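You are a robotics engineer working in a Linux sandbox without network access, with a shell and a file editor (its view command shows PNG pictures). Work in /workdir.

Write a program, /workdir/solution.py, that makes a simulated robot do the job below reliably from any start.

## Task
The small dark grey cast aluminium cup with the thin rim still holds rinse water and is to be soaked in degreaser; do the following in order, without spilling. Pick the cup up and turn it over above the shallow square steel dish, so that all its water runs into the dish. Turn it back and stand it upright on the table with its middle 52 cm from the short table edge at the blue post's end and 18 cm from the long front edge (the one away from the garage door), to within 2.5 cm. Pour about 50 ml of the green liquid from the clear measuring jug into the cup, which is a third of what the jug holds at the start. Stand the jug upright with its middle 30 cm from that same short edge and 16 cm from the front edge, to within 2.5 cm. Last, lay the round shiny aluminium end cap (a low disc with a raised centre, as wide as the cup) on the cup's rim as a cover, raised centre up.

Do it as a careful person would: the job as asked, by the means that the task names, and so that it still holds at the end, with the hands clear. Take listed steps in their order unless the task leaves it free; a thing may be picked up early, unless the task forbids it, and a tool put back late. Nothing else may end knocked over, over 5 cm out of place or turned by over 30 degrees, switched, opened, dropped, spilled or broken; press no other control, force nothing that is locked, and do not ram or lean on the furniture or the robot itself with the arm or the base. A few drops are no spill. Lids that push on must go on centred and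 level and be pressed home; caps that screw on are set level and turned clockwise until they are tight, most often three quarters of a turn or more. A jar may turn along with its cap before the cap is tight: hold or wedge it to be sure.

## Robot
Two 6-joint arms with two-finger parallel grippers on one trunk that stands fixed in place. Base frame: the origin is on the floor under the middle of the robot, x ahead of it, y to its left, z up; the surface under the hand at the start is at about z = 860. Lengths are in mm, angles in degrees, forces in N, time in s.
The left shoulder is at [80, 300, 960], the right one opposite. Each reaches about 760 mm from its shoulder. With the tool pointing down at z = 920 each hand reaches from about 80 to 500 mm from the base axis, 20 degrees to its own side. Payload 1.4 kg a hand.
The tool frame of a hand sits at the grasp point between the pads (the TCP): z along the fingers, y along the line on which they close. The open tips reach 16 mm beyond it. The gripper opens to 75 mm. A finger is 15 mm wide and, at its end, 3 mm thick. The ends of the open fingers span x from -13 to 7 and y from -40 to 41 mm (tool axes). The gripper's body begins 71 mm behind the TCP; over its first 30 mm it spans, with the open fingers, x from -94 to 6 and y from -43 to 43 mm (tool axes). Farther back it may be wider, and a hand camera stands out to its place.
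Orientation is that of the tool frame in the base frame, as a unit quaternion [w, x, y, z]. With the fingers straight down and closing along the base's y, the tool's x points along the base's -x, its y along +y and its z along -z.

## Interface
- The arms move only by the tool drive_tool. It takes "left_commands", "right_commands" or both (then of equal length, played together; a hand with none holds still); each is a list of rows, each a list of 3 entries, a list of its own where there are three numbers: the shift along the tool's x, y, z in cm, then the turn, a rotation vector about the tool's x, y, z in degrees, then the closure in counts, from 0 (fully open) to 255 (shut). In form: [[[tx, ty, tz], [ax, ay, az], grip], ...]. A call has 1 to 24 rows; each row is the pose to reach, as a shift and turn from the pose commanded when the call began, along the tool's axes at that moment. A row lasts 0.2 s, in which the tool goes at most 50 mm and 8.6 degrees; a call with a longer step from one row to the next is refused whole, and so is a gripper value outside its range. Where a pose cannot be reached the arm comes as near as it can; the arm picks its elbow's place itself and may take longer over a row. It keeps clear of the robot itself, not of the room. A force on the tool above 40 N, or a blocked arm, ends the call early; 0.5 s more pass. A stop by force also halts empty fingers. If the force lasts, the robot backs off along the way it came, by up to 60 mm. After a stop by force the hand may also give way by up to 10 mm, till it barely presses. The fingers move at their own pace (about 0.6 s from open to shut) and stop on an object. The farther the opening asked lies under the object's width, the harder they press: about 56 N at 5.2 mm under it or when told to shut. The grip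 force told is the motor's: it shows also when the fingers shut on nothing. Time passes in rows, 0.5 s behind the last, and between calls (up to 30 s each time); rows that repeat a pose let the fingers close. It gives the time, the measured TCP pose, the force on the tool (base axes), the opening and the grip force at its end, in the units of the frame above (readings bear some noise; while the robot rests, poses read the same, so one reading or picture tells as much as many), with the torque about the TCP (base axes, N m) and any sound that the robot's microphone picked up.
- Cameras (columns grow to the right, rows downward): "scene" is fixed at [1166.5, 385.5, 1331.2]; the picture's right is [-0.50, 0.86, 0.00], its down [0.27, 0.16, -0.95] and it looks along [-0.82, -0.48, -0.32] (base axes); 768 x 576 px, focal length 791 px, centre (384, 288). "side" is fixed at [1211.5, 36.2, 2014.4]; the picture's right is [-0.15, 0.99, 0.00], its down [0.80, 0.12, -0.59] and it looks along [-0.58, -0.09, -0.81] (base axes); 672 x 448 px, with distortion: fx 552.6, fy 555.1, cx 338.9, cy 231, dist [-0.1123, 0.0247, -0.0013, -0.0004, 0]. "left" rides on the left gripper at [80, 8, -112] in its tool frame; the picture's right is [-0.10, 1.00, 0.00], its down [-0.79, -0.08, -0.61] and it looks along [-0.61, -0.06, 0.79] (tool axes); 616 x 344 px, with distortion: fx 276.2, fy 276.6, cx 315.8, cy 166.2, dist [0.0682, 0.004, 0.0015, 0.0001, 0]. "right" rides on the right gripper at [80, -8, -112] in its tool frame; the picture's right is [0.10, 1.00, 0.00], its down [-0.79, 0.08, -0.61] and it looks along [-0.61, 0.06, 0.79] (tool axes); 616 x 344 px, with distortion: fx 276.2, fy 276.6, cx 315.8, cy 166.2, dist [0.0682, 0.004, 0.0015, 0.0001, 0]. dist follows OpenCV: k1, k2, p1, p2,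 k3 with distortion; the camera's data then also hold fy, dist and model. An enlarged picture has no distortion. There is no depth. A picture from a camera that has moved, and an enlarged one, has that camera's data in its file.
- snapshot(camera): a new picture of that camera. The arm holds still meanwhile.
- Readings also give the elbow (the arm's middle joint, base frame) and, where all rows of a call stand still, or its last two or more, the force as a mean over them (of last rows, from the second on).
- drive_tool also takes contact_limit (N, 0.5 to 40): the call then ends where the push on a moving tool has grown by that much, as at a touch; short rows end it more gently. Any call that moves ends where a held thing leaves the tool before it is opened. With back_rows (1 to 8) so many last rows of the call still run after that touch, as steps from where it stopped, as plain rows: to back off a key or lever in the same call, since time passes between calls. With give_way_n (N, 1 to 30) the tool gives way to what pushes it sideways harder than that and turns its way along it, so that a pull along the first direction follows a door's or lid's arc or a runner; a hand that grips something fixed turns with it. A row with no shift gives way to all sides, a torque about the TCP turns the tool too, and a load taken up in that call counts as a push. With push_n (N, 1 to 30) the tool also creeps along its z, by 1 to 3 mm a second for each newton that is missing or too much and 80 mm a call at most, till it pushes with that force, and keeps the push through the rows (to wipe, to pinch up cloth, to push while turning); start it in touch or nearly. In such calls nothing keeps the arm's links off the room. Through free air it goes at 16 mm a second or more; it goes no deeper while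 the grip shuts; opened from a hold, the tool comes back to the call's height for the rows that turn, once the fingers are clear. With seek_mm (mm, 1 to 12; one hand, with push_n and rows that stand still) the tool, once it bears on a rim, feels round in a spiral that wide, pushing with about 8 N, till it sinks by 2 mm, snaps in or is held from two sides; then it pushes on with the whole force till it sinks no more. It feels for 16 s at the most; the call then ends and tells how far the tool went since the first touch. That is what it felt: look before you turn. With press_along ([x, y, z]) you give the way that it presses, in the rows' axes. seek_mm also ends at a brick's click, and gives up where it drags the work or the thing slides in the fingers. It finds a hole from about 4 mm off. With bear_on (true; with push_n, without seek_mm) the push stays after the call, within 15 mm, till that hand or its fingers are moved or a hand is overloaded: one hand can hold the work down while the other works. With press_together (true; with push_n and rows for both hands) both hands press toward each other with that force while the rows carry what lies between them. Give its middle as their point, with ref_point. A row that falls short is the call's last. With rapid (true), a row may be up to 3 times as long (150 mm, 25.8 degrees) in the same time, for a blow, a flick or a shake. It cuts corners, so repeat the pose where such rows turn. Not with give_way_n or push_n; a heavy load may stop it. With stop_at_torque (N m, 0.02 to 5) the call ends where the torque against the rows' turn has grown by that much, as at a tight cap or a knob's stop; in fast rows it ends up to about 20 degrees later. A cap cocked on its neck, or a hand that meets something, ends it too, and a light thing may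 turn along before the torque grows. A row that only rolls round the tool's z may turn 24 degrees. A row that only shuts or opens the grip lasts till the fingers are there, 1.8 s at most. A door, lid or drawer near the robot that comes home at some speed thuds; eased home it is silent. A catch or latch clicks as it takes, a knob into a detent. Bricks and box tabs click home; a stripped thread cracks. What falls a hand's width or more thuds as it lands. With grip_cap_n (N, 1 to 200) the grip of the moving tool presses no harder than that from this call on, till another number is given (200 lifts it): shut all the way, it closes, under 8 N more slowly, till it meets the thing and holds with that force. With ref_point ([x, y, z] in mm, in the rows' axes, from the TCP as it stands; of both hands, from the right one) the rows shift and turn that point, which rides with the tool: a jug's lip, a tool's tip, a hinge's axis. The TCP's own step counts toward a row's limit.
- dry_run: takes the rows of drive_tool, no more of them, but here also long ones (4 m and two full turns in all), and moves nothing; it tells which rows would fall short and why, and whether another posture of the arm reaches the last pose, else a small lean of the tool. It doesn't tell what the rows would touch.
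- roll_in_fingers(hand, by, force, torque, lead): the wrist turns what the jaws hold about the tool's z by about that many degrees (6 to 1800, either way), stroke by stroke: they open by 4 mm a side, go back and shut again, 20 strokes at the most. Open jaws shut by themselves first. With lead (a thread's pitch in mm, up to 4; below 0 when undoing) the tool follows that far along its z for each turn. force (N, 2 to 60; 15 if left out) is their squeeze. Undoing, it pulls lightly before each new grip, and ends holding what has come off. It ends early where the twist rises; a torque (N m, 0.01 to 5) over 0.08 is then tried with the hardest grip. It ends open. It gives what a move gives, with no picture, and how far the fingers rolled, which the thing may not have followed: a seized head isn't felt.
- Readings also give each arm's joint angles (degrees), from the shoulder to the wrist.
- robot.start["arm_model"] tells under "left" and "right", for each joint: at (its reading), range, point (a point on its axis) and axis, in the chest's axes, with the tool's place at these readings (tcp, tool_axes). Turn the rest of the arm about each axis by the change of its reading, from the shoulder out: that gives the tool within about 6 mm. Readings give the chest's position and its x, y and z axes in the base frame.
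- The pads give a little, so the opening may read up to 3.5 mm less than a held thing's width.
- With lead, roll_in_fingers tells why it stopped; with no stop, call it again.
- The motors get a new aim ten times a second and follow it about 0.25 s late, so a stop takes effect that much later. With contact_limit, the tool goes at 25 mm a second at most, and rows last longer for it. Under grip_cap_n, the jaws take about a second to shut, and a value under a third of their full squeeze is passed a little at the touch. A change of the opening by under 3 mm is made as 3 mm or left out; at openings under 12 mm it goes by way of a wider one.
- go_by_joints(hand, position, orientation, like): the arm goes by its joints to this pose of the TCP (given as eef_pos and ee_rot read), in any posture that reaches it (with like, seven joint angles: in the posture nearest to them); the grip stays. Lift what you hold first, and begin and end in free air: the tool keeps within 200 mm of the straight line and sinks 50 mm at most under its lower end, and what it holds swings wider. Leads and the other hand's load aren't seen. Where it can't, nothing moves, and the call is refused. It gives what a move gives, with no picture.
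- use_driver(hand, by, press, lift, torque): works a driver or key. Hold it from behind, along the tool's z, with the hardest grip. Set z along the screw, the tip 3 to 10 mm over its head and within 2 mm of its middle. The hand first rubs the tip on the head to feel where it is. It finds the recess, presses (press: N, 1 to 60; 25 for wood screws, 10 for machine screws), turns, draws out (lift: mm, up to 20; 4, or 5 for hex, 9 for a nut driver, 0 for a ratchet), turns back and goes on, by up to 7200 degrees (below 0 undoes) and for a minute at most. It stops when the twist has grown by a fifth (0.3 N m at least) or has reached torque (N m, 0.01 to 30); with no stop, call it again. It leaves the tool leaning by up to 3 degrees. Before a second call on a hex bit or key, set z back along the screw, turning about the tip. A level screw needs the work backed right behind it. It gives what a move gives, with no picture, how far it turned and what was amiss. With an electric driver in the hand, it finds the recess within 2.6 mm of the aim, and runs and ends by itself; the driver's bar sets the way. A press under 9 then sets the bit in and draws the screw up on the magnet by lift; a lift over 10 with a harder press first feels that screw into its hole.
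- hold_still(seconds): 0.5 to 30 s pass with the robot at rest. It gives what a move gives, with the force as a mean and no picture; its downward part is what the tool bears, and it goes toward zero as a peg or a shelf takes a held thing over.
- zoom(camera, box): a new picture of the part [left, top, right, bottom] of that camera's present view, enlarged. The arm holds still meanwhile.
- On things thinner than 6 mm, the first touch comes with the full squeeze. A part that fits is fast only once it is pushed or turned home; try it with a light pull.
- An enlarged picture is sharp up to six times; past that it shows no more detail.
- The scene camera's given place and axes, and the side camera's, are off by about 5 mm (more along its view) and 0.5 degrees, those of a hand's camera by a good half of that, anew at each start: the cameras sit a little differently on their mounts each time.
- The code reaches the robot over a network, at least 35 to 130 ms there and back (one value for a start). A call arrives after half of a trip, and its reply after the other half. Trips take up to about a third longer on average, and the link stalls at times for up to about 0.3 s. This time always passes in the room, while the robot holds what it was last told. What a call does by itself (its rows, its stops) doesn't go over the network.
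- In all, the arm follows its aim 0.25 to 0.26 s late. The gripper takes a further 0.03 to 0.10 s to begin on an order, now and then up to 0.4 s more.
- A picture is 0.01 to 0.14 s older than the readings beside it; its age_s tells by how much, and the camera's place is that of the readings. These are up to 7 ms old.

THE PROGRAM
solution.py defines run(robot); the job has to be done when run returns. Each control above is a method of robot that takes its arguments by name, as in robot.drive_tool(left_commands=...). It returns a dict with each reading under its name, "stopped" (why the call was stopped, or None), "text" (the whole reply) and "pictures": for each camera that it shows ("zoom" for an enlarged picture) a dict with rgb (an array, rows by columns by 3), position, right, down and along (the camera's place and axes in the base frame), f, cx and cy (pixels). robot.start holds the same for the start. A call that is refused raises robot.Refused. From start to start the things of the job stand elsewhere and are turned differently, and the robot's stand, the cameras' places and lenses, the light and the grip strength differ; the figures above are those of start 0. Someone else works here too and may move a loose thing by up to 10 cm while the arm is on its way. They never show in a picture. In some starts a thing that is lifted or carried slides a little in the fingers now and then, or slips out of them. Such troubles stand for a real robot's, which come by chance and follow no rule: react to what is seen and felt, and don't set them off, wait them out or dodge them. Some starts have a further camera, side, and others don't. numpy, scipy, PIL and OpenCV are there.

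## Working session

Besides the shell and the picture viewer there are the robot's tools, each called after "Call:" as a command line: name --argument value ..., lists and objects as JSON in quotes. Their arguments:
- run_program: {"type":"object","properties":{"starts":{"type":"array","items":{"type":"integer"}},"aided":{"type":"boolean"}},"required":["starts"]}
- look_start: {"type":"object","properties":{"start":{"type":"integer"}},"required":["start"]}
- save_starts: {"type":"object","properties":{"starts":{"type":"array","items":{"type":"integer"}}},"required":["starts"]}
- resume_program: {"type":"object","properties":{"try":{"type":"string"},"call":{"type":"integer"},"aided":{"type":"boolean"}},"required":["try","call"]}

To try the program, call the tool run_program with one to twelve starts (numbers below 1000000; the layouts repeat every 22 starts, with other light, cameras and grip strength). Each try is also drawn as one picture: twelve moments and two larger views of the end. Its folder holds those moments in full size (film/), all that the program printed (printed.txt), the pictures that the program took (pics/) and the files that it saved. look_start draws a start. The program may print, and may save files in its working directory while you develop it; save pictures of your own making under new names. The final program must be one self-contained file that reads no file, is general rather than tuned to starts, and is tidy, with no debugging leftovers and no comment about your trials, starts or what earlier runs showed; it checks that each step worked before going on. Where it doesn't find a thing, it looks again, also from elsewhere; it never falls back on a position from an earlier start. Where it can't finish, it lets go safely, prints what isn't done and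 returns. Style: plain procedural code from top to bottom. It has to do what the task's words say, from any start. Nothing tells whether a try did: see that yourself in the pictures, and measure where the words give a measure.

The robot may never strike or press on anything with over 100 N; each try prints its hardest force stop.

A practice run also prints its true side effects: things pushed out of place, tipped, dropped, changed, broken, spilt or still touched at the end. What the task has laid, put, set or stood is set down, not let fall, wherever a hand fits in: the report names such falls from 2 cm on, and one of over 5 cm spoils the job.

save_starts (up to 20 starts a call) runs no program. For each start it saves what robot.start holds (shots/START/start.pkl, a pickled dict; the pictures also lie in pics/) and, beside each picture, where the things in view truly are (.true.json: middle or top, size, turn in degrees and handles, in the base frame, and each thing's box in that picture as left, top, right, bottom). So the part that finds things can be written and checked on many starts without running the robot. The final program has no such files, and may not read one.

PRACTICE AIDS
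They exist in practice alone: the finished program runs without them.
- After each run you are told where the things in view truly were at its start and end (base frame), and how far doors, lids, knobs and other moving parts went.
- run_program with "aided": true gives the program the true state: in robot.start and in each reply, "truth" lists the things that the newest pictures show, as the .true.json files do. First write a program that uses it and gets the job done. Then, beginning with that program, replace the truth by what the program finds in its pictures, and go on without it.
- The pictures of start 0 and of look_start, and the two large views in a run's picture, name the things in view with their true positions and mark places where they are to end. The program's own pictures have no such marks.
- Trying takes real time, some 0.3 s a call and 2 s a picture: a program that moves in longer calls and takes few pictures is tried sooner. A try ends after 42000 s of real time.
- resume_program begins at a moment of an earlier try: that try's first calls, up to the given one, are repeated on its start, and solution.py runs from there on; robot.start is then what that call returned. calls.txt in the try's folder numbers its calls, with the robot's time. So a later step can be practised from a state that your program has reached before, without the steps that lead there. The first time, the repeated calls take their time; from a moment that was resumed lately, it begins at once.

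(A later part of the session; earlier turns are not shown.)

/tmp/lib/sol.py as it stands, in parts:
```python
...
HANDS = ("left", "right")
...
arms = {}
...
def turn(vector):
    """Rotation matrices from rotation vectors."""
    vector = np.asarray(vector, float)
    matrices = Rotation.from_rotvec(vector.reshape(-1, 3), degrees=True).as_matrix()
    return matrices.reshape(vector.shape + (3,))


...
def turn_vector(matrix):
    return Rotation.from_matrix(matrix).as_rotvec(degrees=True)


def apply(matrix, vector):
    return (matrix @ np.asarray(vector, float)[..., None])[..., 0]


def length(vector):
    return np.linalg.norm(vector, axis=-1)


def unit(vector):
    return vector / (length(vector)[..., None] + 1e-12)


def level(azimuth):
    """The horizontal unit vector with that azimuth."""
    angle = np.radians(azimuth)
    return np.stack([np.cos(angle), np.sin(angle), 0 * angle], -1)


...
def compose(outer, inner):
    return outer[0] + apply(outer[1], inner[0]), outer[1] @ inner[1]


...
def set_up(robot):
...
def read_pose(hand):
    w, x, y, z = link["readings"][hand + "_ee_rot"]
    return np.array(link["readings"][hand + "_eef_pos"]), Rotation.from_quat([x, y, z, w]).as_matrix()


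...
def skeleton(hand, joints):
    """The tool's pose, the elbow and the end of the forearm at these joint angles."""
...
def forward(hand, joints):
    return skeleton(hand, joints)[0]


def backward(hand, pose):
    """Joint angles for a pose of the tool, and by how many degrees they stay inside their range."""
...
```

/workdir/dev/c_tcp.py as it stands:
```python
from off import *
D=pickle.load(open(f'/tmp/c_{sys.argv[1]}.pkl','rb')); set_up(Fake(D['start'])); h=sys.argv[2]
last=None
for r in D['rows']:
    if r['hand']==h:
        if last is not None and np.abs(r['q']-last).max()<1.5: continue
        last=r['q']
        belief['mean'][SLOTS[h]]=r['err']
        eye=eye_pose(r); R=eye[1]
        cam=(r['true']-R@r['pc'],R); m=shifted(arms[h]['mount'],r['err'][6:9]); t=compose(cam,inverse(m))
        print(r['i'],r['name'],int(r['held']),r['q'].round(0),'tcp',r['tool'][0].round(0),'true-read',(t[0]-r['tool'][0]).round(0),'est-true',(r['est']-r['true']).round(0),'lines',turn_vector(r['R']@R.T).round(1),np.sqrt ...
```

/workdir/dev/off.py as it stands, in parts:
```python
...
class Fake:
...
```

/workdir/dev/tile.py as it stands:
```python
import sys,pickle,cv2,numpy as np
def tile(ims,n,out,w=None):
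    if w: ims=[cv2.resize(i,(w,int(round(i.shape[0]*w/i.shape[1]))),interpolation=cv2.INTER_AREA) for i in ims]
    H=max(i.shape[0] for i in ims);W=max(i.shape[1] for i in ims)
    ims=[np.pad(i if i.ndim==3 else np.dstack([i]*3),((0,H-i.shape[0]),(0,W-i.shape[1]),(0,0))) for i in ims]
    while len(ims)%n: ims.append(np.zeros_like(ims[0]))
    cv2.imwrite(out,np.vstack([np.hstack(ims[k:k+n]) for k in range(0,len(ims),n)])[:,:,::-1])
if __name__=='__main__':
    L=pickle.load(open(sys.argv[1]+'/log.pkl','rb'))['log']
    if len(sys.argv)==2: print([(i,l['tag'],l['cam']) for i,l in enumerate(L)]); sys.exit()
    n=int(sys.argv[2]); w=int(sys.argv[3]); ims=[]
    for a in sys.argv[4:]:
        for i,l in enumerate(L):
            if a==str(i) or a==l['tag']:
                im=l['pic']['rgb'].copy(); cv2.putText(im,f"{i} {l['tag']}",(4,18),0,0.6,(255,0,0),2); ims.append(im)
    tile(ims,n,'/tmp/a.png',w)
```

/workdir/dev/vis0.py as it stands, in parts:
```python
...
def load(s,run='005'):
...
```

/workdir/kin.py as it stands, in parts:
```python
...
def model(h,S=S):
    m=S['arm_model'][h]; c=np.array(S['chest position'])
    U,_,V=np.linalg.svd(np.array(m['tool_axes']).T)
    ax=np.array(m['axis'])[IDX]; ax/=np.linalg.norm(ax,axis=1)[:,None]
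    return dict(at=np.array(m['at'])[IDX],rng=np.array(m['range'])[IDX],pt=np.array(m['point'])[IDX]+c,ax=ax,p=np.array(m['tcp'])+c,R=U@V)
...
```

```bash
cd /workdir/dev && cat > c_all.py <<'E'
from off import *
import glob
for f in sorted(glob.glob('/tmp/c_0*.pkl')):
  D=pickle.load(open(f,'rb')); set_up(Fake(D['start']))
  for h in HANDS:
    rows=[r for r in D['rows'] if r['hand']==h]; E=np.array([r['est']-r['true'] for r in rows])
    print(f[7:-4],h,len(rows),rows[-1]['err'].round(1),'mean',E.mean(0).round(1),'sd',E.std(0).round(1),'max',np.abs(E).max(0).round())
E
python c_all.py; python c_tcp.py 029_start9 left;  python c_tcp.py 029_start15 right
```

```text
029_start10 left 17 [ 0.5 -0.   0.5  2.4 -0.1  0.  -3.1 -4.6  2.4 12.9 -0.5 -3.3] mean [ 1.7 -0.8 -0.5] sd [0.7 1.4 3.5] max [3. 6. 9.]
029_start10 right 69 [-0.3  0.   0.5 -0.   0.4 -1.7 -4.  -1.6  2.1 -0.2  3.7 -2.4] mean [-0.7 -1.4  0.8] sd [2.5 1.7 2. ] max [8. 5. 6.]
029_start12 left 11 [ 0.3  0.1  0.1  1.5 -0.3 -0.3 -3.5 -1.9  5.4  6.1 -0.8 -2.6] mean [ 1.1 -2.2  0.1] sd [1.7 1.  2.6] max [6. 4. 6.]
029_start12 right 47 [-0.3 -0.1  0.6 -2.   0.9 -2.5  0.7 -0.5  2.3 -8.2  3.2 -1.4] mean [-0.7 -0.1  0.5] sd [2.5 2.2 2.3] max [6. 7. 6.]
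029_start15 left 13 [ 0.4  0.5 -0.1 -0.  -0.9  1.9 -2.6 -0.2  3.8  0.7 -4.5 -1.1] mean [ 1.6 -4.9  0.4] sd [2.3 4.1 2.4] max [6. 8. 5.]
029_start15 right 52 [ -0.3   0.4   0.6  -5.5   0.2  -0.2   0.2   0.7  -2.6 -22.4   5.3   3.4] mean [-2.7  3.4  1.1] sd [3.2 3.  3.4] max [12. 14. 11.]
029_start16 left 16 [ 1.  -0.2  0.1  3.8 -2.9 -1.5 -2.9 -3.7 -0.8 15.   5.4 -5.6] mean [ 2.1 -0.2 -1.8] sd [2.1 2.2 3.6] max [6. 7. 8.]
029_start16 right 56 [ 0.2 -0.1  0.5  2.  -1.1  1.3  3.5  2.7  0.4  7.8  0.6 -2.5] mean [ 0.4 -1.   5.3] sd [ 2.5  2.3 15.7] max [ 6.  5. 57.]
029_start3 left 9 [ 0.7 -0.1  0.5  0.  -1.1 -1.3  0.5  0.4 -2.8  3.4  3.1 -1.9] mean [ 2.4  0.9 -0.1] sd [2.5 2.  3.1] max [5. 4. 7.]
029_start3 right 37 [-0.2 -0.1  0.3  1.1  0.3  4.2 -2.6  0.9  3.   3.8 -2.9 -3.6] mean [-0.3 -1.8  0.6] sd [2.1 2.  2.1] max [5. 6. 7.]
029_start9 left 15 [-0.1  0.2  0.   1.9  1.3  2.8 -0.   2.8  1.1  6.9 -4.6 -3.3] mean [ 3.2 -1.4 -0.1] sd [3.8 1.4 2.4] max [13.  4.  5.]
029_start9 right 46 [-0.3  0.3  0.6  9.8  2.4 -1.7 -2.2  0.7  1.1 43.  -5.6 -7.6] mean [10.8 -0.1 -0. ] sd [7.5 2.3 3.5] max [24.  7. 11.]
9 jug 0 [-15.  15.  68.  70.  -0.  -3.] tcp [ 443.  197. 1072.] true-read [-1.  5. -7.] est-true [ 4. -2.  4.] lines [0.1 0.  0. ] [0.2 0.3 0.3] d 343
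27 dish 0 [-39.  43.  36.  43. -34. -73.] tcp [ 431. -165. 1153.] true-read [  0.   2. -10.] est-true [10. -1.  0.] lines [ 1.   0.8 -0.7] [0.3 0.4 0.4] d 508
47 jug 0 [-15.  15.  67.  70.  -0.  -4.] tcp [ 443.  191. 1074.] true-read [ 0.  4. -7.] est-true [ 0. -1.  3.] lines [-0.1  0.1 -0. ] [0.2 0.3 0.3] d 341
49 jug 0 [-39.  11. 114.  -7.  35. -21.] tcp [487.  64. 990.] true-read [  4.   6. -10.] est-true [ 0. -2.  2.] lines [-0.   0.   0.1] [0.2 0.2 0.3] d 248
51 jug 0 [-33.  22. 107. -13.  29. -17.] tcp [543.  65. 965.] true-read [  3.   4. -11.] est-true [ 1. -0.  1.] lines [-0.1 -0.  -0.3] [0.2 0.2 0.3] d 194
74 jug 0 [-15.   4.  79.  68.   0.  -3.] tcp [ 398.  205. 1076.] true-read [-0.  3. -7.] est-true [ 1. -2.  0.] lines [ 0.  -0.1 -0.1] [0.2 0.3 0.3] d 338
76 jug 0 [-17.   2.  82.  68.  -0.  -4.] tcp [ 386.  198. 1075.] true-read [ 0.  5. -6.] est-true [ 1. -4.  0.] lines [ 0.  -0.1  0. ] [0.2 0.3 0.3] d 345
84 jug 0 [-45.   3. 122.  -4.  41. -26.] tcp [431.  65. 988.] true-read [  3.   6. -10.] est-true [ 1. -3.  1.] lines [ 0.1 -0.1 -0.4] [0.2 0.2 0.3] d 250
86 jug 0 [-38.  14. 116. -12.  35. -21.] tcp [491.  66. 965.] true-read [  2.   5. -10.] est-true [ 2. -2.  0.] lines [ 0.  0. -0.] [0.2 0.2 0.3] d 193
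94 jug 0 [-15.   5.  79.  69.  -0.  -4.] tcp [ 401.  206. 1076.] true-read [-9.  3. -4.] est-true [13. -0. -2.] lines [ 0.2 -0.4  0.1] [0.2 0.3 0.3] d 348
118 cup 0 [-26.  25.  67.  49. -19.  20.] tcp [ 485.   47. 1042.] true-read [ 2.  5. -5.] est-true [ 4. -2. -3.] lines [ 0.4  0.2 -0.4] [0.2 0.2 0.2] d 316
11 dish 0 [  4. -12.  97.  75.  -1.   2.] tcp [ 305. -284. 1062.] true-read [-2.  4. 16.] est-true [ 0. -2. -8.] lines [0. 0. 0.] [0.2 0.3 0.3] d 399
13 cup 0 [29. 13. 72. 74. -0. -0.] tcp [ 375. -125. 1059.] true-read [ 1. 12.  0.] est-true [-6. -2. 11.] lines [-0.2  0.1 -0.1] [0.2 0.2 0.2] d 360
15 cap 0 [ 9. 44. 34. 78. 21. 10.] tcp [ 526. -161. 1037.] true-read [-3. -1. 11.] est-true [-1.  6. -3.] lines [-0.3  0.2 -0.2] [0.3 0.2 0.3] d 337
17 cup 0 [ 28.   4. 117.  12.   1.  -2.] tcp [436. -98. 953.] true-read [-7.  8. 13.] est-true [-1. -0.  4.] lines [-0.1 -0.   0.1] [0.2 0.2 0.2] d 245
19 cup 0 [ 28.  18. 110.   5.   1.  -1.] tcp [480. -72. 916.] true-read [-7.  6. 14.] est-true [-0.  1.  1.] lines [-0.1 -0.1  0.1] [0.2 0.2 0.4] d 186
21 cup 0 [ 28.  29. 101.   2.   1.  -1.] tcp [519. -50. 882.] true-read [-7.  7. 13.] est-true [-0.  0.  1.] lines [-0.1 -0.   0. ] [0.2 0.2 0.5] d 136
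25 cup 1 [ 28.  28. 100.   5.   1.  -1.] tcp [519. -50. 898.] true-read [-6.  7. 12.] est-true [-2. -0.  1.] lines [-0.1 -0.   0. ] [0.2 0.3 0.4] d 135
29 cup 1 [ 20.  28.  91.  55. -51.  78.] tcp [ 474. -259.  917.] true-read [-3.  6.  2.] est-true [-1.  4.  1.] lines [ 0.2 -0.2  0.1] [0.2 0.2 0.3] d 135
32 cup 1 [-21.  33. 109.  10.  82.  98.] tcp [ 488. -282.  979.] true-read [-16.  -0.   7.] est-true [-1.  0. -2.] lines [-0.1 -0.1 -0.2] [0.2 0.3 0.2] d 136
35 cup 1 [24. 38. 84. 10. -0. -0.] tcp [581. -64. 894.] true-read [-7.  7. 13.] est-true [2. 1. 1.] lines [-0.1  0.1 -0.2] [0.2 0.3 0.4] d 136
37 cup 1 [25. 40. 82. 11.  1. -0.] tcp [582. -59. 888.] true-read [-6.  4. 12.] est-true [1. 3. 1.] lines [-0.1  0.1 -0.2] [0.2 0.3 0.4] d 136
39 cup 0 [25. 26. 52. 80. -0. -0.] tcp [ 432. -124. 1064.] true-read [ 2. 11.  1.] est-true [-3. -0.  5.] lines [ 0.1  0.  -0.1] [0.2 0.2 0.2] d 366
41 dish 0 [  4. -12.  96.  75.  -0.   1.] tcp [ 306. -283. 1063.] true-read [2. 3. 3.] est-true [-0.  1.  3.] lines [ 0.2 -0.3  0.1] [0.2 0.3 0.3] d 387
43 cup 0 [25. 25. 53. 80. -0. -0.] tcp [ 427. -126. 1066.] true-read [ 3. 11.  1.] est-true [-4.  0.  4.] lines [-0.1  0.  -0. ] [0.2 0.2 0.2] d 370
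45 cap 0 [ 9. 42. 36. 77. 21. 10.] tcp [ 522. -156. 1044.] true-read [9. 2. 1.] est-true [-10.   3.   3.] lines [-0.2  0.1  0.1] [0.2 0.2 0.3] d 327
53 jug 1 [  22.   45.   33.   62.   32. -101.] tcp [ 592.  -30. 1077.] true-read [4. 3. 1.] est-true [-9.  5. 10.] lines [-0.4  0.3 -0.2] [0.5 0.3 0.3] d 391
55 cup 0 [  14.    9.   70.   71.   13. -101.] tcp [ 470. -201. 1113.] true-read [-2.  7.  6.] est-true [-0.  1.  4.] lines [-0.1  0.   0. ] [0.2 0.2 0.2] d 420
59 dish 0 [  4. -13.  96.  75.  -0.   1.] tcp [ 305. -283. 1067.] true-read [2. 5. 3.] est-true [-2.  0.  2.] lines [ 0.2 -0.4  0.2] [0.2 0.4 0.3] d 389
61 cup 0 [12. 29. 49. 73. 41. 22.] tcp [ 454.  -89. 1119.] true-read [-0.  4.  1.] est-true [-4.  4.  3.] lines [ 0.1 -0.2 -0.2] [0.3 0.3 0.4] d 370
63 cap 0 [ 3. 29. 53. 76. 18. 27.] tcp [ 486. -207. 1063.] true-read [3. 3. 4.] est-true [-3.  1. -1.] lines [ 0.1 -0.1 -0.6] [0.2 0.3 0.4] d 388
65 jug 1 [  22.   46.   31.   63.   32. -101.] tcp [ 594.  -33. 1078.] true-read [ 3. -5.  2.] est-true [-9. 14.  8.] lines [-0.5  0.4 -0.2] [0.5 0.3 0.3] d 385
71 dish 0 [  3. -12.  95.  75.   0.  -1.] tcp [ 309. -286. 1067.] true-read [2. 4. 3.] est-true [-2.  2.  1.] lines [ 0.2 -0.4  0.3] [0.2 0.3 0.3] d 387
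73 cup 0 [25. 26. 52. 81.  1. -1.] tcp [ 428. -127. 1068.] true-read [ 2. 11.  0.] est-true [-4.  3.  2.] lines [ 0.1 -0.   0.1] [0.2 0.2 0.2] d 372
75 cap 0 [ 9. 40. 39. 76. 22.  9.] tcp [ 518. -161. 1044.] true-read [ 9.  3. -0.] est-true [-11.   5.   3.] lines [-0.2  0.2  0. ] [0.3 0.2 0.3] d 331
77 dish 0 [  4. -12.  96.  74.  -0.   1.] tcp [ 310. -285. 1068.] true-read [2. 5. 3.] est-true [-1.  2.  1.] lines [ 0.2 -0.3  0.3] [0.2 0.3 0.3] d 386
79 cup 0 [25. 25. 52. 81.  0. -1.] tcp [ 427. -128. 1069.] true-read [ 2. 11.  0.] est-true [-3.  4.  1.] lines [ 0.   0.1 -0. ] [0.2 0.2 0.2] d 373
81 cap 0 [ 9. 39. 40. 76. 22.  9.] tcp [ 515. -162. 1048.] true-read [7. 3. 1.] est-true [-8.  5.  1.] lines [-0.3  0.2 -0.1] [0.3 0.2 0.3] d 337
89 jug 1 [  26.   29.   64.   40.   21. -109.] tcp [ 578.  -30. 1081.] true-read [-6.  4. 11.] est-true [-1.  6.  1.] lines [-0.4  0.1  0. ] [0.3 0.3 0.2] d 394
91 cup 0 [ 11.  36.  36.  78.  25. -96.] tcp [ 558. -174. 1103.] true-read [4. 4. 2.] est-true [-6.  3.  5.] lines [-0.1  0.1 -0.1] [0.3 0.2 0.3] d 370
106 jug 1 [  26.   20.   66.   57.   27. -101.] tcp [ 500.  -50. 1097.] true-read [-5.  7. 10.] est-true [ 2.  4. -2.] lines [-0.2 -0.2  0.1] [0.3 0.3 0.3] d 383
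114 dish 0 [  4. -12.  95.  76.   0.   1.] tcp [ 306. -284. 1067.] true-read [3. 4. 4.] est-true [ 0.  3. -1.] lines [ 0.4 -0.3  0.2] [0.2 0.3 0.2] d 389
116 cup 0 [25. 25. 53. 81.  0. -1.] tcp [ 425. -127. 1069.] true-read [ 2. 11.  1.] est-true [-2.  3. -0.] lines [ 0.2 -0.   0.1] [0.2 0.2 0.2] d 375
118 cap 0 [ 21.  31.  46.  82.  -9. -14.] tcp [ 470. -182. 1067.] true-read [ 2. 11.  0.] est-true [-1.  2.  0.] lines [ 0.1 -0.1  0.1] [0.2 0.3 0.2] d 393
120 cap 0 [14. 25. 83. 32.  1. -1.] tcp [ 549. -180.  972.] true-read [-2.  5.  9.] est-true [-2.  5. -4.] lines [-0.1 -0.   0.1] [0.2 0.2 0.4] d 270
122 cap 0 [14. 37. 74. 29.  1. -1.] tcp [ 595. -169.  924.] true-read [-3.  5. 10.] est-true [-2.  5. -4.] lines [-0.   0.   0.3] [0.2 0.2 0.4] d 207
124 cap 0 [14. 50. 62. 29.  1. -1.] tcp [ 634. -157.  886.] true-read [-3.  3. 10.] est-true [-3.  6. -2.] lines [0.  0.  0.2] [0.2 0.2 0.6] d 155
126 cap 1 [14. 51. 63. 25.  1. -1.] tcp [ 637. -155.  872.] true-read [-1.  3. 10.] est-true [-5.  5. -1.] lines [ 0.  -0.1  0.2] [0.2 0.2 0.7] d 146
128 cap 1 [14. 50. 60. 29.  0. -1.] tcp [ 637. -154.  893.] true-read [-3.  1. 10.] est-true [-3.  7. -2.] lines [-0.1  0.2 -0.2] [0.2 0.2 0.5] d 148
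130 cap 1 [24. 40. 62. 37.  1. -1.] tcp [573. -64. 954.] true-read [-4.  5. 10.] est-true [-2.  7. -1.] lines [-0.   0.1  0.1] [0.2 0.3 0.6] d 148
136 cup 0 [24. 41. 65. 34.  1. -1.] tcp [572. -64. 937.] true-read [-5.  5.  9.] est-true [-1.  5. -1.] lines [ 0.1 -0.4  0.8] [0.2 0.4 0.6] d 167
140 cup 0 [24. 30. 70. 39.  1. -1.] tcp [540. -81. 997.] true-read [-2.  8.  3.] est-true [-3.  2.  6.] lines [ 0.  -0.2 -1. ] [0.2 0.3 0.5] d 222
```

```bash
cd /workdir/dev && cat > c_fit.py <<'E'
from off import *
from scipy.optimize import least_squares
import glob
def load(run,h):
    D=pickle.load(open(f'/tmp/c_{run}.pkl','rb')); set_up(Fake(D['start'])); rows=[];last=None
    for r in D['rows']:
        if r['hand']!=h or length(r['est']-r['true'])>30: continue
        if last is not None and np.abs(r['q']-last).max()<1.5: continue
        last=r['q']; rows.append(r)
    g=lambda k: np.array([r[k] for r in rows])
    return dict(q=g('q'),pc=g('pc'),true=g('true'),R=g('R'),W=np.linalg.cholesky(np.linalg.inv(g('N'))).transpose(0,2,1),rows=rows,q0=backward(h,read_pose(h))[0],mount=rows[0]['err'][6:9],h=h,cmd=g('cmd'))
def solve(d,model,prior,show=False):
    h=d['h']; prior=np.r_[1.5,1.5,1.5,.3,.3,.3,prior]
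    def parts(x):
        tool=model(d,x[6:]); m=arms[h]['mount']; eye=compose(tool,(m[0]+d['mount']+x[:3],turn(x[3:6])@m[1]))
        e=eye[0]+apply(eye[1],d['pc'])-d['true']; s=apply(eye[1],d['pc']); u=unit(s); dep=(e*u).sum(1); lat=e-dep[:,None]*u
        return e,lat,dep,turn_vector(d['R']@eye[1].transpose(0,2,1)),length(s)
    def res(x):
        e,lat,dep,rot,L=parts(x)
        return np.r_[(lat/(0.7+0.003*L)[:,None]).ravel(),dep/(0.5+0.012*L),apply(d['W'],rot).ravel(),x/prior]
    s=least_squares(res,np.zeros(len(prior)),loss='soft_l1',f_scale=2); e,lat,dep,rot,L=parts(s.x)
    if show:
        for r,a,b in zip(d['rows'],e,rot): print('   ',r['i'],r['name'],r['q'].round(),a.round(1),b.round(1))
    return f"cost {s.cost:6.1f} n {len(e)} lat {np.sqrt((lat**2).sum(1).mean()):.1f} dep {dep.std():.1f} rot {np.sqrt((rot**2).mean()):.2f} x {s.x[6:].round(2)}"
def base(d,x):
    p,R=forward(d['h'],d['q']+x[:6]); return p+x[6:9],R
def gain(d,x):
    p,R=forward(d['h'],d['q']+x[:6]+x[9:15]*(d['q']-d['q0'])/100); return p+x[6:9],R
def affine(d,x):
    p,R=forward(d['h'],d['q']+x[:6]); dp=forward(d['h'],d['q'])[0]-forward(d['h'],d['q0'])[0]
    return p+x[6:9]+dp@x[9:18].reshape(3,3).T/100,R
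if __name__=='__main__':
  for run,h in [('029_start9','right'),('029_start15','right'),('029_start12','right'),('029_start16','right')]:
    d=load(run,h); print(run,h)
    print(' narrow',solve(d,base,np.r_[.6,.7,.7,3,3,3,30,30,30]))
    print(' wide  ',solve(d,base,np.r_[[10]*6,30,30,30]))
    print(' gain  ',solve(d,gain,np.r_[[10]*6,30,30,30,[20]*6]))
    print(' affine',solve(d,affine,np.r_[.6,.7,.7,5,5,5,30,30,30,[20]*9]))
E
python c_fit.py
```

```text
029_start9 right
 narrow cost  214.9 n 34 lat 5.0 dep 6.4 rot 0.25 x [-0.31  0.04  1.99  8.8   1.99 -1.8  33.79 -1.82 -3.06]
 wide   cost  208.0 n 34 lat 5.0 dep 6.3 rot 0.25 x [-0.32 -0.2   2.73  8.29  2.   -1.81 34.31 -1.66 -1.37]
 gain   cost  159.9 n 34 lat 4.0 dep 6.1 rot 0.25 x [-0.28  0.04  1.5   8.39  2.21 -1.88 32.47 -1.47 -3.07 -0.96 -1.04 -2.79 -1.97 -0.33 -0.08]
 affine cost   93.1 n 34 lat 2.6 dep 4.4 rot 0.24 x [ -0.24   1.32  -0.43   9.77   2.07  -1.64  47.07  -7.55   1.91 -12.43   2.36  -5.15   0.64  -1.04   2.45   0.75  -1.73  -2.35]
029_start15 right
 narrow cost  119.3 n 41 lat 3.3 dep 3.8 rot 0.26 x [ -0.37   0.18   1.28  -6.06  -0.03  -0.07 -18.9    1.23   6.38]
 wide   cost  115.9 n 41 lat 3.3 dep 3.8 rot 0.26 x [ -0.37   0.11   1.51  -6.21  -0.03  -0.06 -18.65   1.15   6.86]
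 gain   cost   85.3 n 41 lat 2.8 dep 3.9 rot 0.22 x [ -0.49  -1.     2.34  -6.63   0.14  -0.12 -14.52   2.87   4.75   0.48  -0.54  -1.58  -1.04  -0.6   -0.16]
 affine cost   97.1 n 41 lat 2.7 dep 3.2 rot 0.26 x [ -0.36   0.49   0.99  -6.08   0.02  -0.11 -22.85   2.93  12.15   1.43  -0.67   1.23  -0.02  -0.73   0.02  -0.65  -1.3   -2.81]
029_start12 right
 narrow cost   70.1 n 37 lat 1.5 dep 2.8 rot 0.23 x [-0.57  0.02  1.06 -2.66  1.15 -2.11 -7.16  2.47  3.48]
 wide   cost   67.6 n 37 lat 1.5 dep 2.6 rot 0.23 x [-0.59 -0.14  1.51 -2.95  1.17 -2.13 -6.87  2.6   4.19]
 gain   cost   57.0 n 37 lat 1.4 dep 1.9 rot 0.22 x [-0.56  0.08  0.52 -2.76  1.16 -2.17 -6.94  3.23  1.05 -0.2  -1.39 -1.46 -1.28 -0.04 -0.04]
 affine cost   57.7 n 37 lat 1.3 dep 1.9 rot 0.23 x [-0.79 -0.23  0.63 -1.95  1.3  -2.36  0.16  7.72  1.25 -1.62 -2.02  0.5  -0.48 -0.36 -0.38 -0.09 -0.27 -1.5 ]
029_start16 right
 narrow cost   85.5 n 41 lat 1.9 dep 2.7 rot 0.21 x [ 0.25  0.38  0.31  1.39 -1.1   1.49  7.21  0.15  0.42]
 wide   cost   84.9 n 41 lat 1.9 dep 2.7 rot 0.21 x [ 0.26  0.37  0.38  1.33 -1.1   1.51  7.24  0.05  0.68]
 gain   cost   68.5 n 41 lat 1.7 dep 2.1 rot 0.20 x [ 0.32  0.08  0.31  1.12 -1.09  1.49  7.8   0.93 -1.35 -0.3  -1.23 -1.44 -1.1  -0.37  0.12]
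 affine cost   72.3 n 41 lat 1.7 dep 2.0 rot 0.21 x [ 0.18  0.04  0.19  1.82 -1.02  1.38  8.71  2.57  0.6  -0.57 -0.67  1.19  0.28 -0.6  -0.08 -0.55 -0.54 -1.93]
```

```bash
cd /workdir/dev && cat > c_fit2.py <<'E'
from c_fit import *
def levers(h,q):
    (p,R),el,wr=skeleton(h,q); out=level(q[...,0]); b=arms[h]['base']
    com=p+apply(R,[-40,0,-120])
    r=lambda v:((v-b)*out).sum(-1)
    t4=r(com)-r(wr); t3=t4+1.7*(r(wr)-r(el)); t2=t3+2.6*(r(el)-20)
    return np.stack([t2,t3,t4],-1)
def sag(d,x):
    dq=np.zeros_like(d['q']); dq[:,1:4]=levers(d['h'],d['q'])*x[9:12]/[1000,500,150]
    p,R=forward(d['h'],d['q']+x[:6]+dq); return p+x[6:9],R
def lag(d,x):
    dq=np.zeros_like(d['q']); dq[:,1:4]=levers(d['h'],d['q'])*x[9:12]/[1000,500,150]; dq[:,:4]+=x[12:16]*(d['cmd']-d['q'])[:,:4]
    p,R=forward(d['h'],d['q']+x[:6]+dq); return p+x[6:9],R
if __name__=='__main__':
  for run in (9,15,12,16,10,3):
    d=load(f'029_start{run}','right'); print(run)
    print(' narrow',solve(d,base,np.r_[.6,.7,.7,3,3,3,30,30,30]))
    print(' sag   ',solve(d,sag,np.r_[.6,.7,.7,5,5,5,30,30,30,2,2,2],show=run in(9,15)))
    print(' lag   ',solve(d,lag,np.r_[.6,.7,.7,5,5,5,30,30,30,2,2,2,1,1,1,1]))
E
python c_fit2.py
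```

```text
9
 narrow cost  214.9 n 34 lat 5.0 dep 6.4 rot 0.25 x [-0.31  0.04  1.99  8.8   1.99 -1.8  33.79 -1.82 -3.06]
    11 dish [-9. -2. 85. 61. -3.  3.] [ -3.8   0.2 -12.4] [-0.3  0.1  0.3]
    13 cup [34. 12. 70. 62. -5.  7.] [-7.5 -1.5  3.5] [ 0.1  0.  -0. ]
    15 cap [18. 20. 58. 65. -4.  4.] [ 6.2 -2.9  0.9] [-0.   0.1  0. ]
    17 cup [ 33.   2. 116.  -1.  -6.   4.] [-7.7 -0.5  2.4] [0.1 0.1 0.1]
    19 cup [ 33.  15. 110.  -8.  -5.   4.] [-7.8  0.5  0.7] [0.1 0.  0. ]
    21 cup [ 32.  27. 102. -11.  -5.   4.] [-4.1  1.3 -0.3] [0. 0. 0.]
    25 cup [ 32.  25. 100.  -8.  -5.   4.] [-5.2  1.   3.3] [-0.2  0.5 -0.1]
    29 cup [  5.  37.  71.  47. -51.  76.] [ 9.9 -2.7  0.3] [ 0.5  0.1 -0.3]
    32 cup [-32.  59.  53.  74.  78.  49.] [ 9.8  3.3 -9.5] [-0.5 -0.2  0.3]
    35 cup [29. 28. 95. -2. -6.  4.] [ 1.1  1.2 -1.9] [-0.1  0.1  0.1]
    37 cup [29. 28. 97. -5. -4.  4.] [-0.1 -0.2  0.8] [ 0.1  0.  -0.1]
    39 cup [31. 13. 69. 62. -4.  7.] [-7.1 -1.8  5.1] [0.4 0.2 0.1]
    41 dish [-9. -1. 84. 61. -3.  3.] [-10.2   1.3   4.3] [-0.3  0.2 -0. ]
    43 cup [32. 12. 69. 63. -5.  7.] [-8.1 -2.1  4.6] [0.2 0.2 0.2]
    45 cap [18. 23. 54. 67. -4.  4.] [ 9.  -2.8  1.7] [-0.1  0.1  0. ]
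    53 jug [ 27.  16.  69.  42.  23. -98.] [-3.7  0.4  1.7] [ 0.2  0.1 -0.2]
    55 cup [  11.   17.   64.   66.   24. -103.] [4.5 0.6 2.2] [ 0.1 -0.1 -0.2]
    70 jug [  25.   20.   64.   50.   31. -109.] [ 3.9  9.3 -1.6] [ 0.3  0.2 -0.2]
    78 dish [-9. -1. 84. 61. -3.  3.] [-10.6   1.3   4.7] [-0.2 -0.1 -0.2]
    80 cup [31. 14. 66. 64. -4.  6.] [-7.8 -1.3  4.6] [0.2 0.  0. ]
    82 cap [17. 23. 54. 67. -3.  4.] [ 8.4 -2.8  1.7] [-0.1  0.1 -0.1]
    88 jug [  25.   15.   69.   48.   31. -109.] [-0.2  0.4  1.6] [ 0.3  0.1 -0.1]
    90 jug [  25.   19.   64.   49.   31. -109.] [2.2 0.3 2.4] [ 0.2  0.  -0.2]
    98 dish [-10.  -2.  84.  61.  -2.   2.] [-10.3   1.3   4.1] [-0.1  0.2  0. ]
    100 cup [31. 13. 67. 63. -5.  6.] [-7.7 -1.9  4.9] [0.2 0.  0.1]
    102 cap [17. 23. 53. 67. -3.  4.] [ 9.2 -2.5  2. ] [-0.2  0.1 -0.1]
    104 cap [16. 16. 93. 16. -4.  3.] [-1.6 -2.2  0.7] [ 0.  -0.1  0.2]
    106 cap [16. 27. 88.  9. -4.  3.] [ 3.6 -0.5 -2.4] [-0.  -0.3  0.1]
    108 cap [16. 38. 80.  7. -4.  3.] [ 8.3  1.3 -2.6] [-0.   0.1 -0.7]
    110 cap [16. 40. 81.  3. -4.  3.] [ 8.3  2.  -3.7] [ 0.  -0.1 -0.1]
    112 cap [16. 38. 78.  7. -4.  3.] [12.1  1.3 -2.2] [ 0.  -0.  -0.3]
    114 cap [30. 26. 83. 15. -5.  4.] [-0.9  0.2 -0.2] [ 0.5 -1.   0.6]
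    120 cup [30. 27. 85. 11. -5.  4.] [ 2. -2.  0.] [ 0.1 -0.7  0.6]
    132 cup [30. 17. 86. 19. -5.  4.] [-6.  -3.5  5. ] [ 0.2 -0.1 -0.4]
 sag    cost  197.9 n 34 lat 4.7 dep 6.9 rot 0.25 x [-0.28 -1.31  1.04  9.24  1.95 -1.78 35.18 -1.49 -4.99  1.14  1.06 -0.07]
 lag    cost  186.7 n 34 lat 4.4 dep 6.9 rot 0.25 x [-0.26 -1.13  1.22  9.34  1.98 -1.81 34.6  -1.43 -5.15  1.05  0.7  -0.05 -0.6  -0.08  0.01  0.03]
15
 narrow cost  119.3 n 41 lat 3.3 dep 3.8 rot 0.26 x [ -0.37   0.18   1.28  -6.06  -0.03  -0.07 -18.9    1.23   6.38]
    11 dish [  4. -12.  97.  75.  -1.   2.] [  2.5  -0.3 -12.6] [ 0.2 -0.1  0. ]
    13 cup [29. 13. 72. 74. -0. -0.] [-2.5 -1.3  3.2] [-0.   0.  -0.1]
    15 cap [ 9. 44. 34. 78. 21. 10.] [ 5.   5.5 -5.3] [-0.3  0.4 -0.3]
    17 cup [ 28.   4. 117.  12.   1.  -2.] [ 0.4 -0.9 -0.2] [-0.   0.1  0.3]
    19 cup [ 28.  18. 110.   5.   1.  -1.] [ 0.6  0.4 -1.1] [-0.1 -0.   0.3]
    21 cup [ 28.  29. 101.   2.   1.  -1.] [ 0.4 -0.3 -0.8] [-0.2 -0.1  0.2]
    25 cup [ 28.  28. 100.   5.   1.  -1.] [-0.6 -0.8  0.3] [-0.2  0.   0.3]
    29 cup [ 20.  28.  91.  55. -51.  78.] [ 1.6 -0.9 -0.2] [ 0.4 -0.   0.2]
    32 cup [-21.  33. 109.  10.  82.  98.] [-0.4 -0.7 -2.2] [-0.1 -0.2  0.4]
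    35 cup [24. 38. 84. 10. -0. -0.] [ 1.  -1.2 -1. ] [-0.1 -0.2 -0.1]
    37 cup [25. 40. 82. 11.  1. -0.] [ 0.8  1.2 -0.4] [-0.1 -0.2 -0.1]
    39 cup [25. 26. 52. 80. -0. -0.] [-1.4 -1.5  3.5] [ 0. -0.  0.]
    41 dish [  4. -12.  96.  75.  -0.   1.] [-0.1  0.5  1.4] [ 0.3 -0.1  0.1]
    43 cup [25. 25. 53. 80. -0. -0.] [-2.3 -1.4  3.7] [ 0.  0. -0.]
    45 cap [ 9. 42. 36. 77. 21. 10.] [-6.8  1.9  5.1] [-0.2  0.2  0.1]
    53 jug [  22.   45.   33.   62.   32. -101.] [-6.4 -0.9  7.9] [ 0.1  0.4 -0.3]
    55 cup [  14.    9.   70.   71.   13. -101.] [ 0.1 -6.   3.4] [ 0.1  0.  -0. ]
    59 dish [  4. -13.  96.  75.  -0.   1.] [-0.5 -1.1  2. ] [ 0.1 -0.3  0.1]
    61 cup [12. 29. 49. 73. 41. 22.] [-1.5  0.5  5.9] [-0.1 -0.2 -0.1]
    63 cap [ 3. 29. 53. 76. 18. 27.] [-0.9 -1.   1.9] [ 0.  -0.1 -0.6]
    65 jug [  22.   46.   31.   63.   32. -101.] [-5.6  6.7  6.5] [-0.   0.5 -0.4]
    71 dish [  3. -12.  95.  75.   0.  -1.] [-0.5  0.6  1.5] [ 0.1 -0.3 -0.1]
    73 cup [25. 26. 52. 81.  1. -1.] [-2.  -1.3  3.5] [ 0.  -0.1 -0.1]
    75 cap [ 9. 40. 39. 76. 22.  9.] [-7.1  1.1  5.7] [-0.3  0.3 -0.2]
    77 dish [  4. -12.  96.  74.  -0.   1.] [-1.  -1.2  2.1] [ 0.2 -0.3  0.2]
    79 cup [25. 25. 52. 81.  0. -1.] [-1.6 -1.4  3.7] [ 0.1 -0.  -0.1]
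    81 cap [ 9. 39. 40. 76. 22.  9.] [-5.6  1.1  4.6] [-0.4  0.2 -0.2]
    89 jug [  26.   29.   64.   40.   21. -109.] [ 1.6 -3.1  1.1] [-0.1  0.1  0.1]
    91 cup [ 11.  36.  36.  78.  25. -96.] [-4.5 -4.1  7.3] [ 0.1  0.2 -0.2]
    106 jug [  26.   20.   66.   57.   27. -101.] [ 2.5 -3.1  1.5] [-0.1  0.   0. ]
    114 dish [  4. -12.  95.  76.   0.   1.] [-0.1  0.5  1.5] [ 0.2 -0.  -0. ]
    116 cup [25. 25. 53. 81.  0. -1.] [-1.4 -1.1  3.4] [ 0.1 -0.  -0. ]
    118 cap [ 21.  31.  46.  82.  -9. -14.] [-1.7 -3.7  3.1] [ 0.2 -0.2 -0. ]
    120 cap [14. 25. 83. 32.  1. -1.] [-1.2 -1.5 -0. ] [-0.  -0.1  0.2]
    122 cap [14. 37. 74. 29.  1. -1.] [-0.1 -1.8 -1.1] [-0.  -0.1  0.5]
    124 cap [14. 50. 62. 29.  1. -1.] [-0.1 -0.4 -1.5] [ 0.1 -0.2  0.4]
    126 cap [14. 51. 63. 25.  1. -1.] [-2.  -0.3 -1.9] [ 0.1 -0.4  0.4]
    128 cap [14. 50. 60. 29.  0. -1.] [ 0.   1.9 -1.4] [-0.1  0.1 -0. ]
    130 cap [24. 40. 62. 37.  1. -1.] [ 1.4  1.1 -0.8] [-0.   0.   0.2]
    136 cup [24. 41. 65. 34.  1. -1.] [ 2.   0.9 -0.2] [ 0.  -0.5  0.9]
    140 cup [24. 30. 70. 39.  1. -1.] [-0.3 -1.9  6.7] [ 0.  -0.3 -1. ]
 sag    cost  110.6 n 41 lat 3.2 dep 3.9 rot 0.23 x [ -0.38  -0.82   1.89  -5.99  -0.01  -0.07 -17.38   1.67   4.63   0.64  -0.32   0.32]
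 lag    cost  107.6 n 41 lat 3.3 dep 3.8 rot 0.23 x [ -0.38  -0.72   1.69  -6.06   0.02  -0.1  -17.35   1.81   4.36   0.48  -0.14   0.5   -0.17   0.02  -0.08   0.01]
12
 narrow cost   70.1 n 37 lat 1.5 dep 2.8 rot 0.23 x [-0.57  0.02  1.06 -2.66  1.15 -2.11 -7.16  2.47  3.48]
 sag    cost   64.7 n 37 lat 1.5 dep 2.8 rot 0.22 x [-0.61  0.23  0.68 -2.67  1.16 -2.16 -7.85  2.72  1.66 -0.16 -0.21  1.04]
 lag    cost   52.5 n 37 lat 1.2 dep 2.8 rot 0.20 x [-0.68  0.32  0.75 -2.57  1.24 -2.25 -7.79  3.09  0.8  -0.17 -0.51  1.22 -0.61 -0.03 -0.03 -0.07]
16
 narrow cost   85.5 n 41 lat 1.9 dep 2.7 rot 0.21 x [ 0.25  0.38  0.31  1.39 -1.1   1.49  7.21  0.15  0.42]
 sag    cost   78.4 n 41 lat 1.8 dep 2.9 rot 0.20 x [ 0.22 -0.23  0.01  1.38 -1.1   1.47  7.77  0.7  -1.33  0.24  0.47  0.45]
 lag    cost   59.1 n 41 lat 1.4 dep 2.8 rot 0.19 x [ 0.19 -0.06 -0.01  1.46 -1.07  1.43  7.08  0.41 -1.33  0.23  0.27  0.48 -0.72 -0.08 -0.01 -0.01]
10
 narrow cost   82.3 n 58 lat 1.4 dep 2.5 rot 0.21 x [-0.6  -0.01  0.75 -0.19  0.68 -1.47  1.24  2.47  0.66]
 sag    cost   71.2 n 58 lat 1.1 dep 2.7 rot 0.19 x [-0.58 -0.85  0.92 -0.17  0.71 -1.47  2.47  3.1  -0.9   0.53 -0.    0.64]
 lag    cost   67.5 n 58 lat 1.1 dep 2.8 rot 0.19 x [-0.56 -0.84  0.89 -0.16  0.71 -1.47  2.25  2.91 -0.79  0.55  0.01  0.61 -0.31 -0.06 -0.03  0.01]
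3
 narrow cost   44.6 n 28 lat 1.7 dep 2.1 rot 0.19 x [-0.31  0.02  0.85  0.43  0.14  4.66  4.51 -2.51  0.98]
 sag    cost   37.2 n 28 lat 1.5 dep 2.4 rot 0.17 x [-0.31 -0.56  0.53  0.52  0.14  4.66  5.08 -1.88 -0.83  0.34  0.26  0.64]
 lag    cost   28.6 n 28 lat 1.3 dep 2.5 rot 0.16 x [-0.34 -0.46  0.56  0.58  0.21  4.6   4.79 -1.85 -1.1   0.27  0.1   0.75 -0.43 -0.09 -0.09 -0.01]
```

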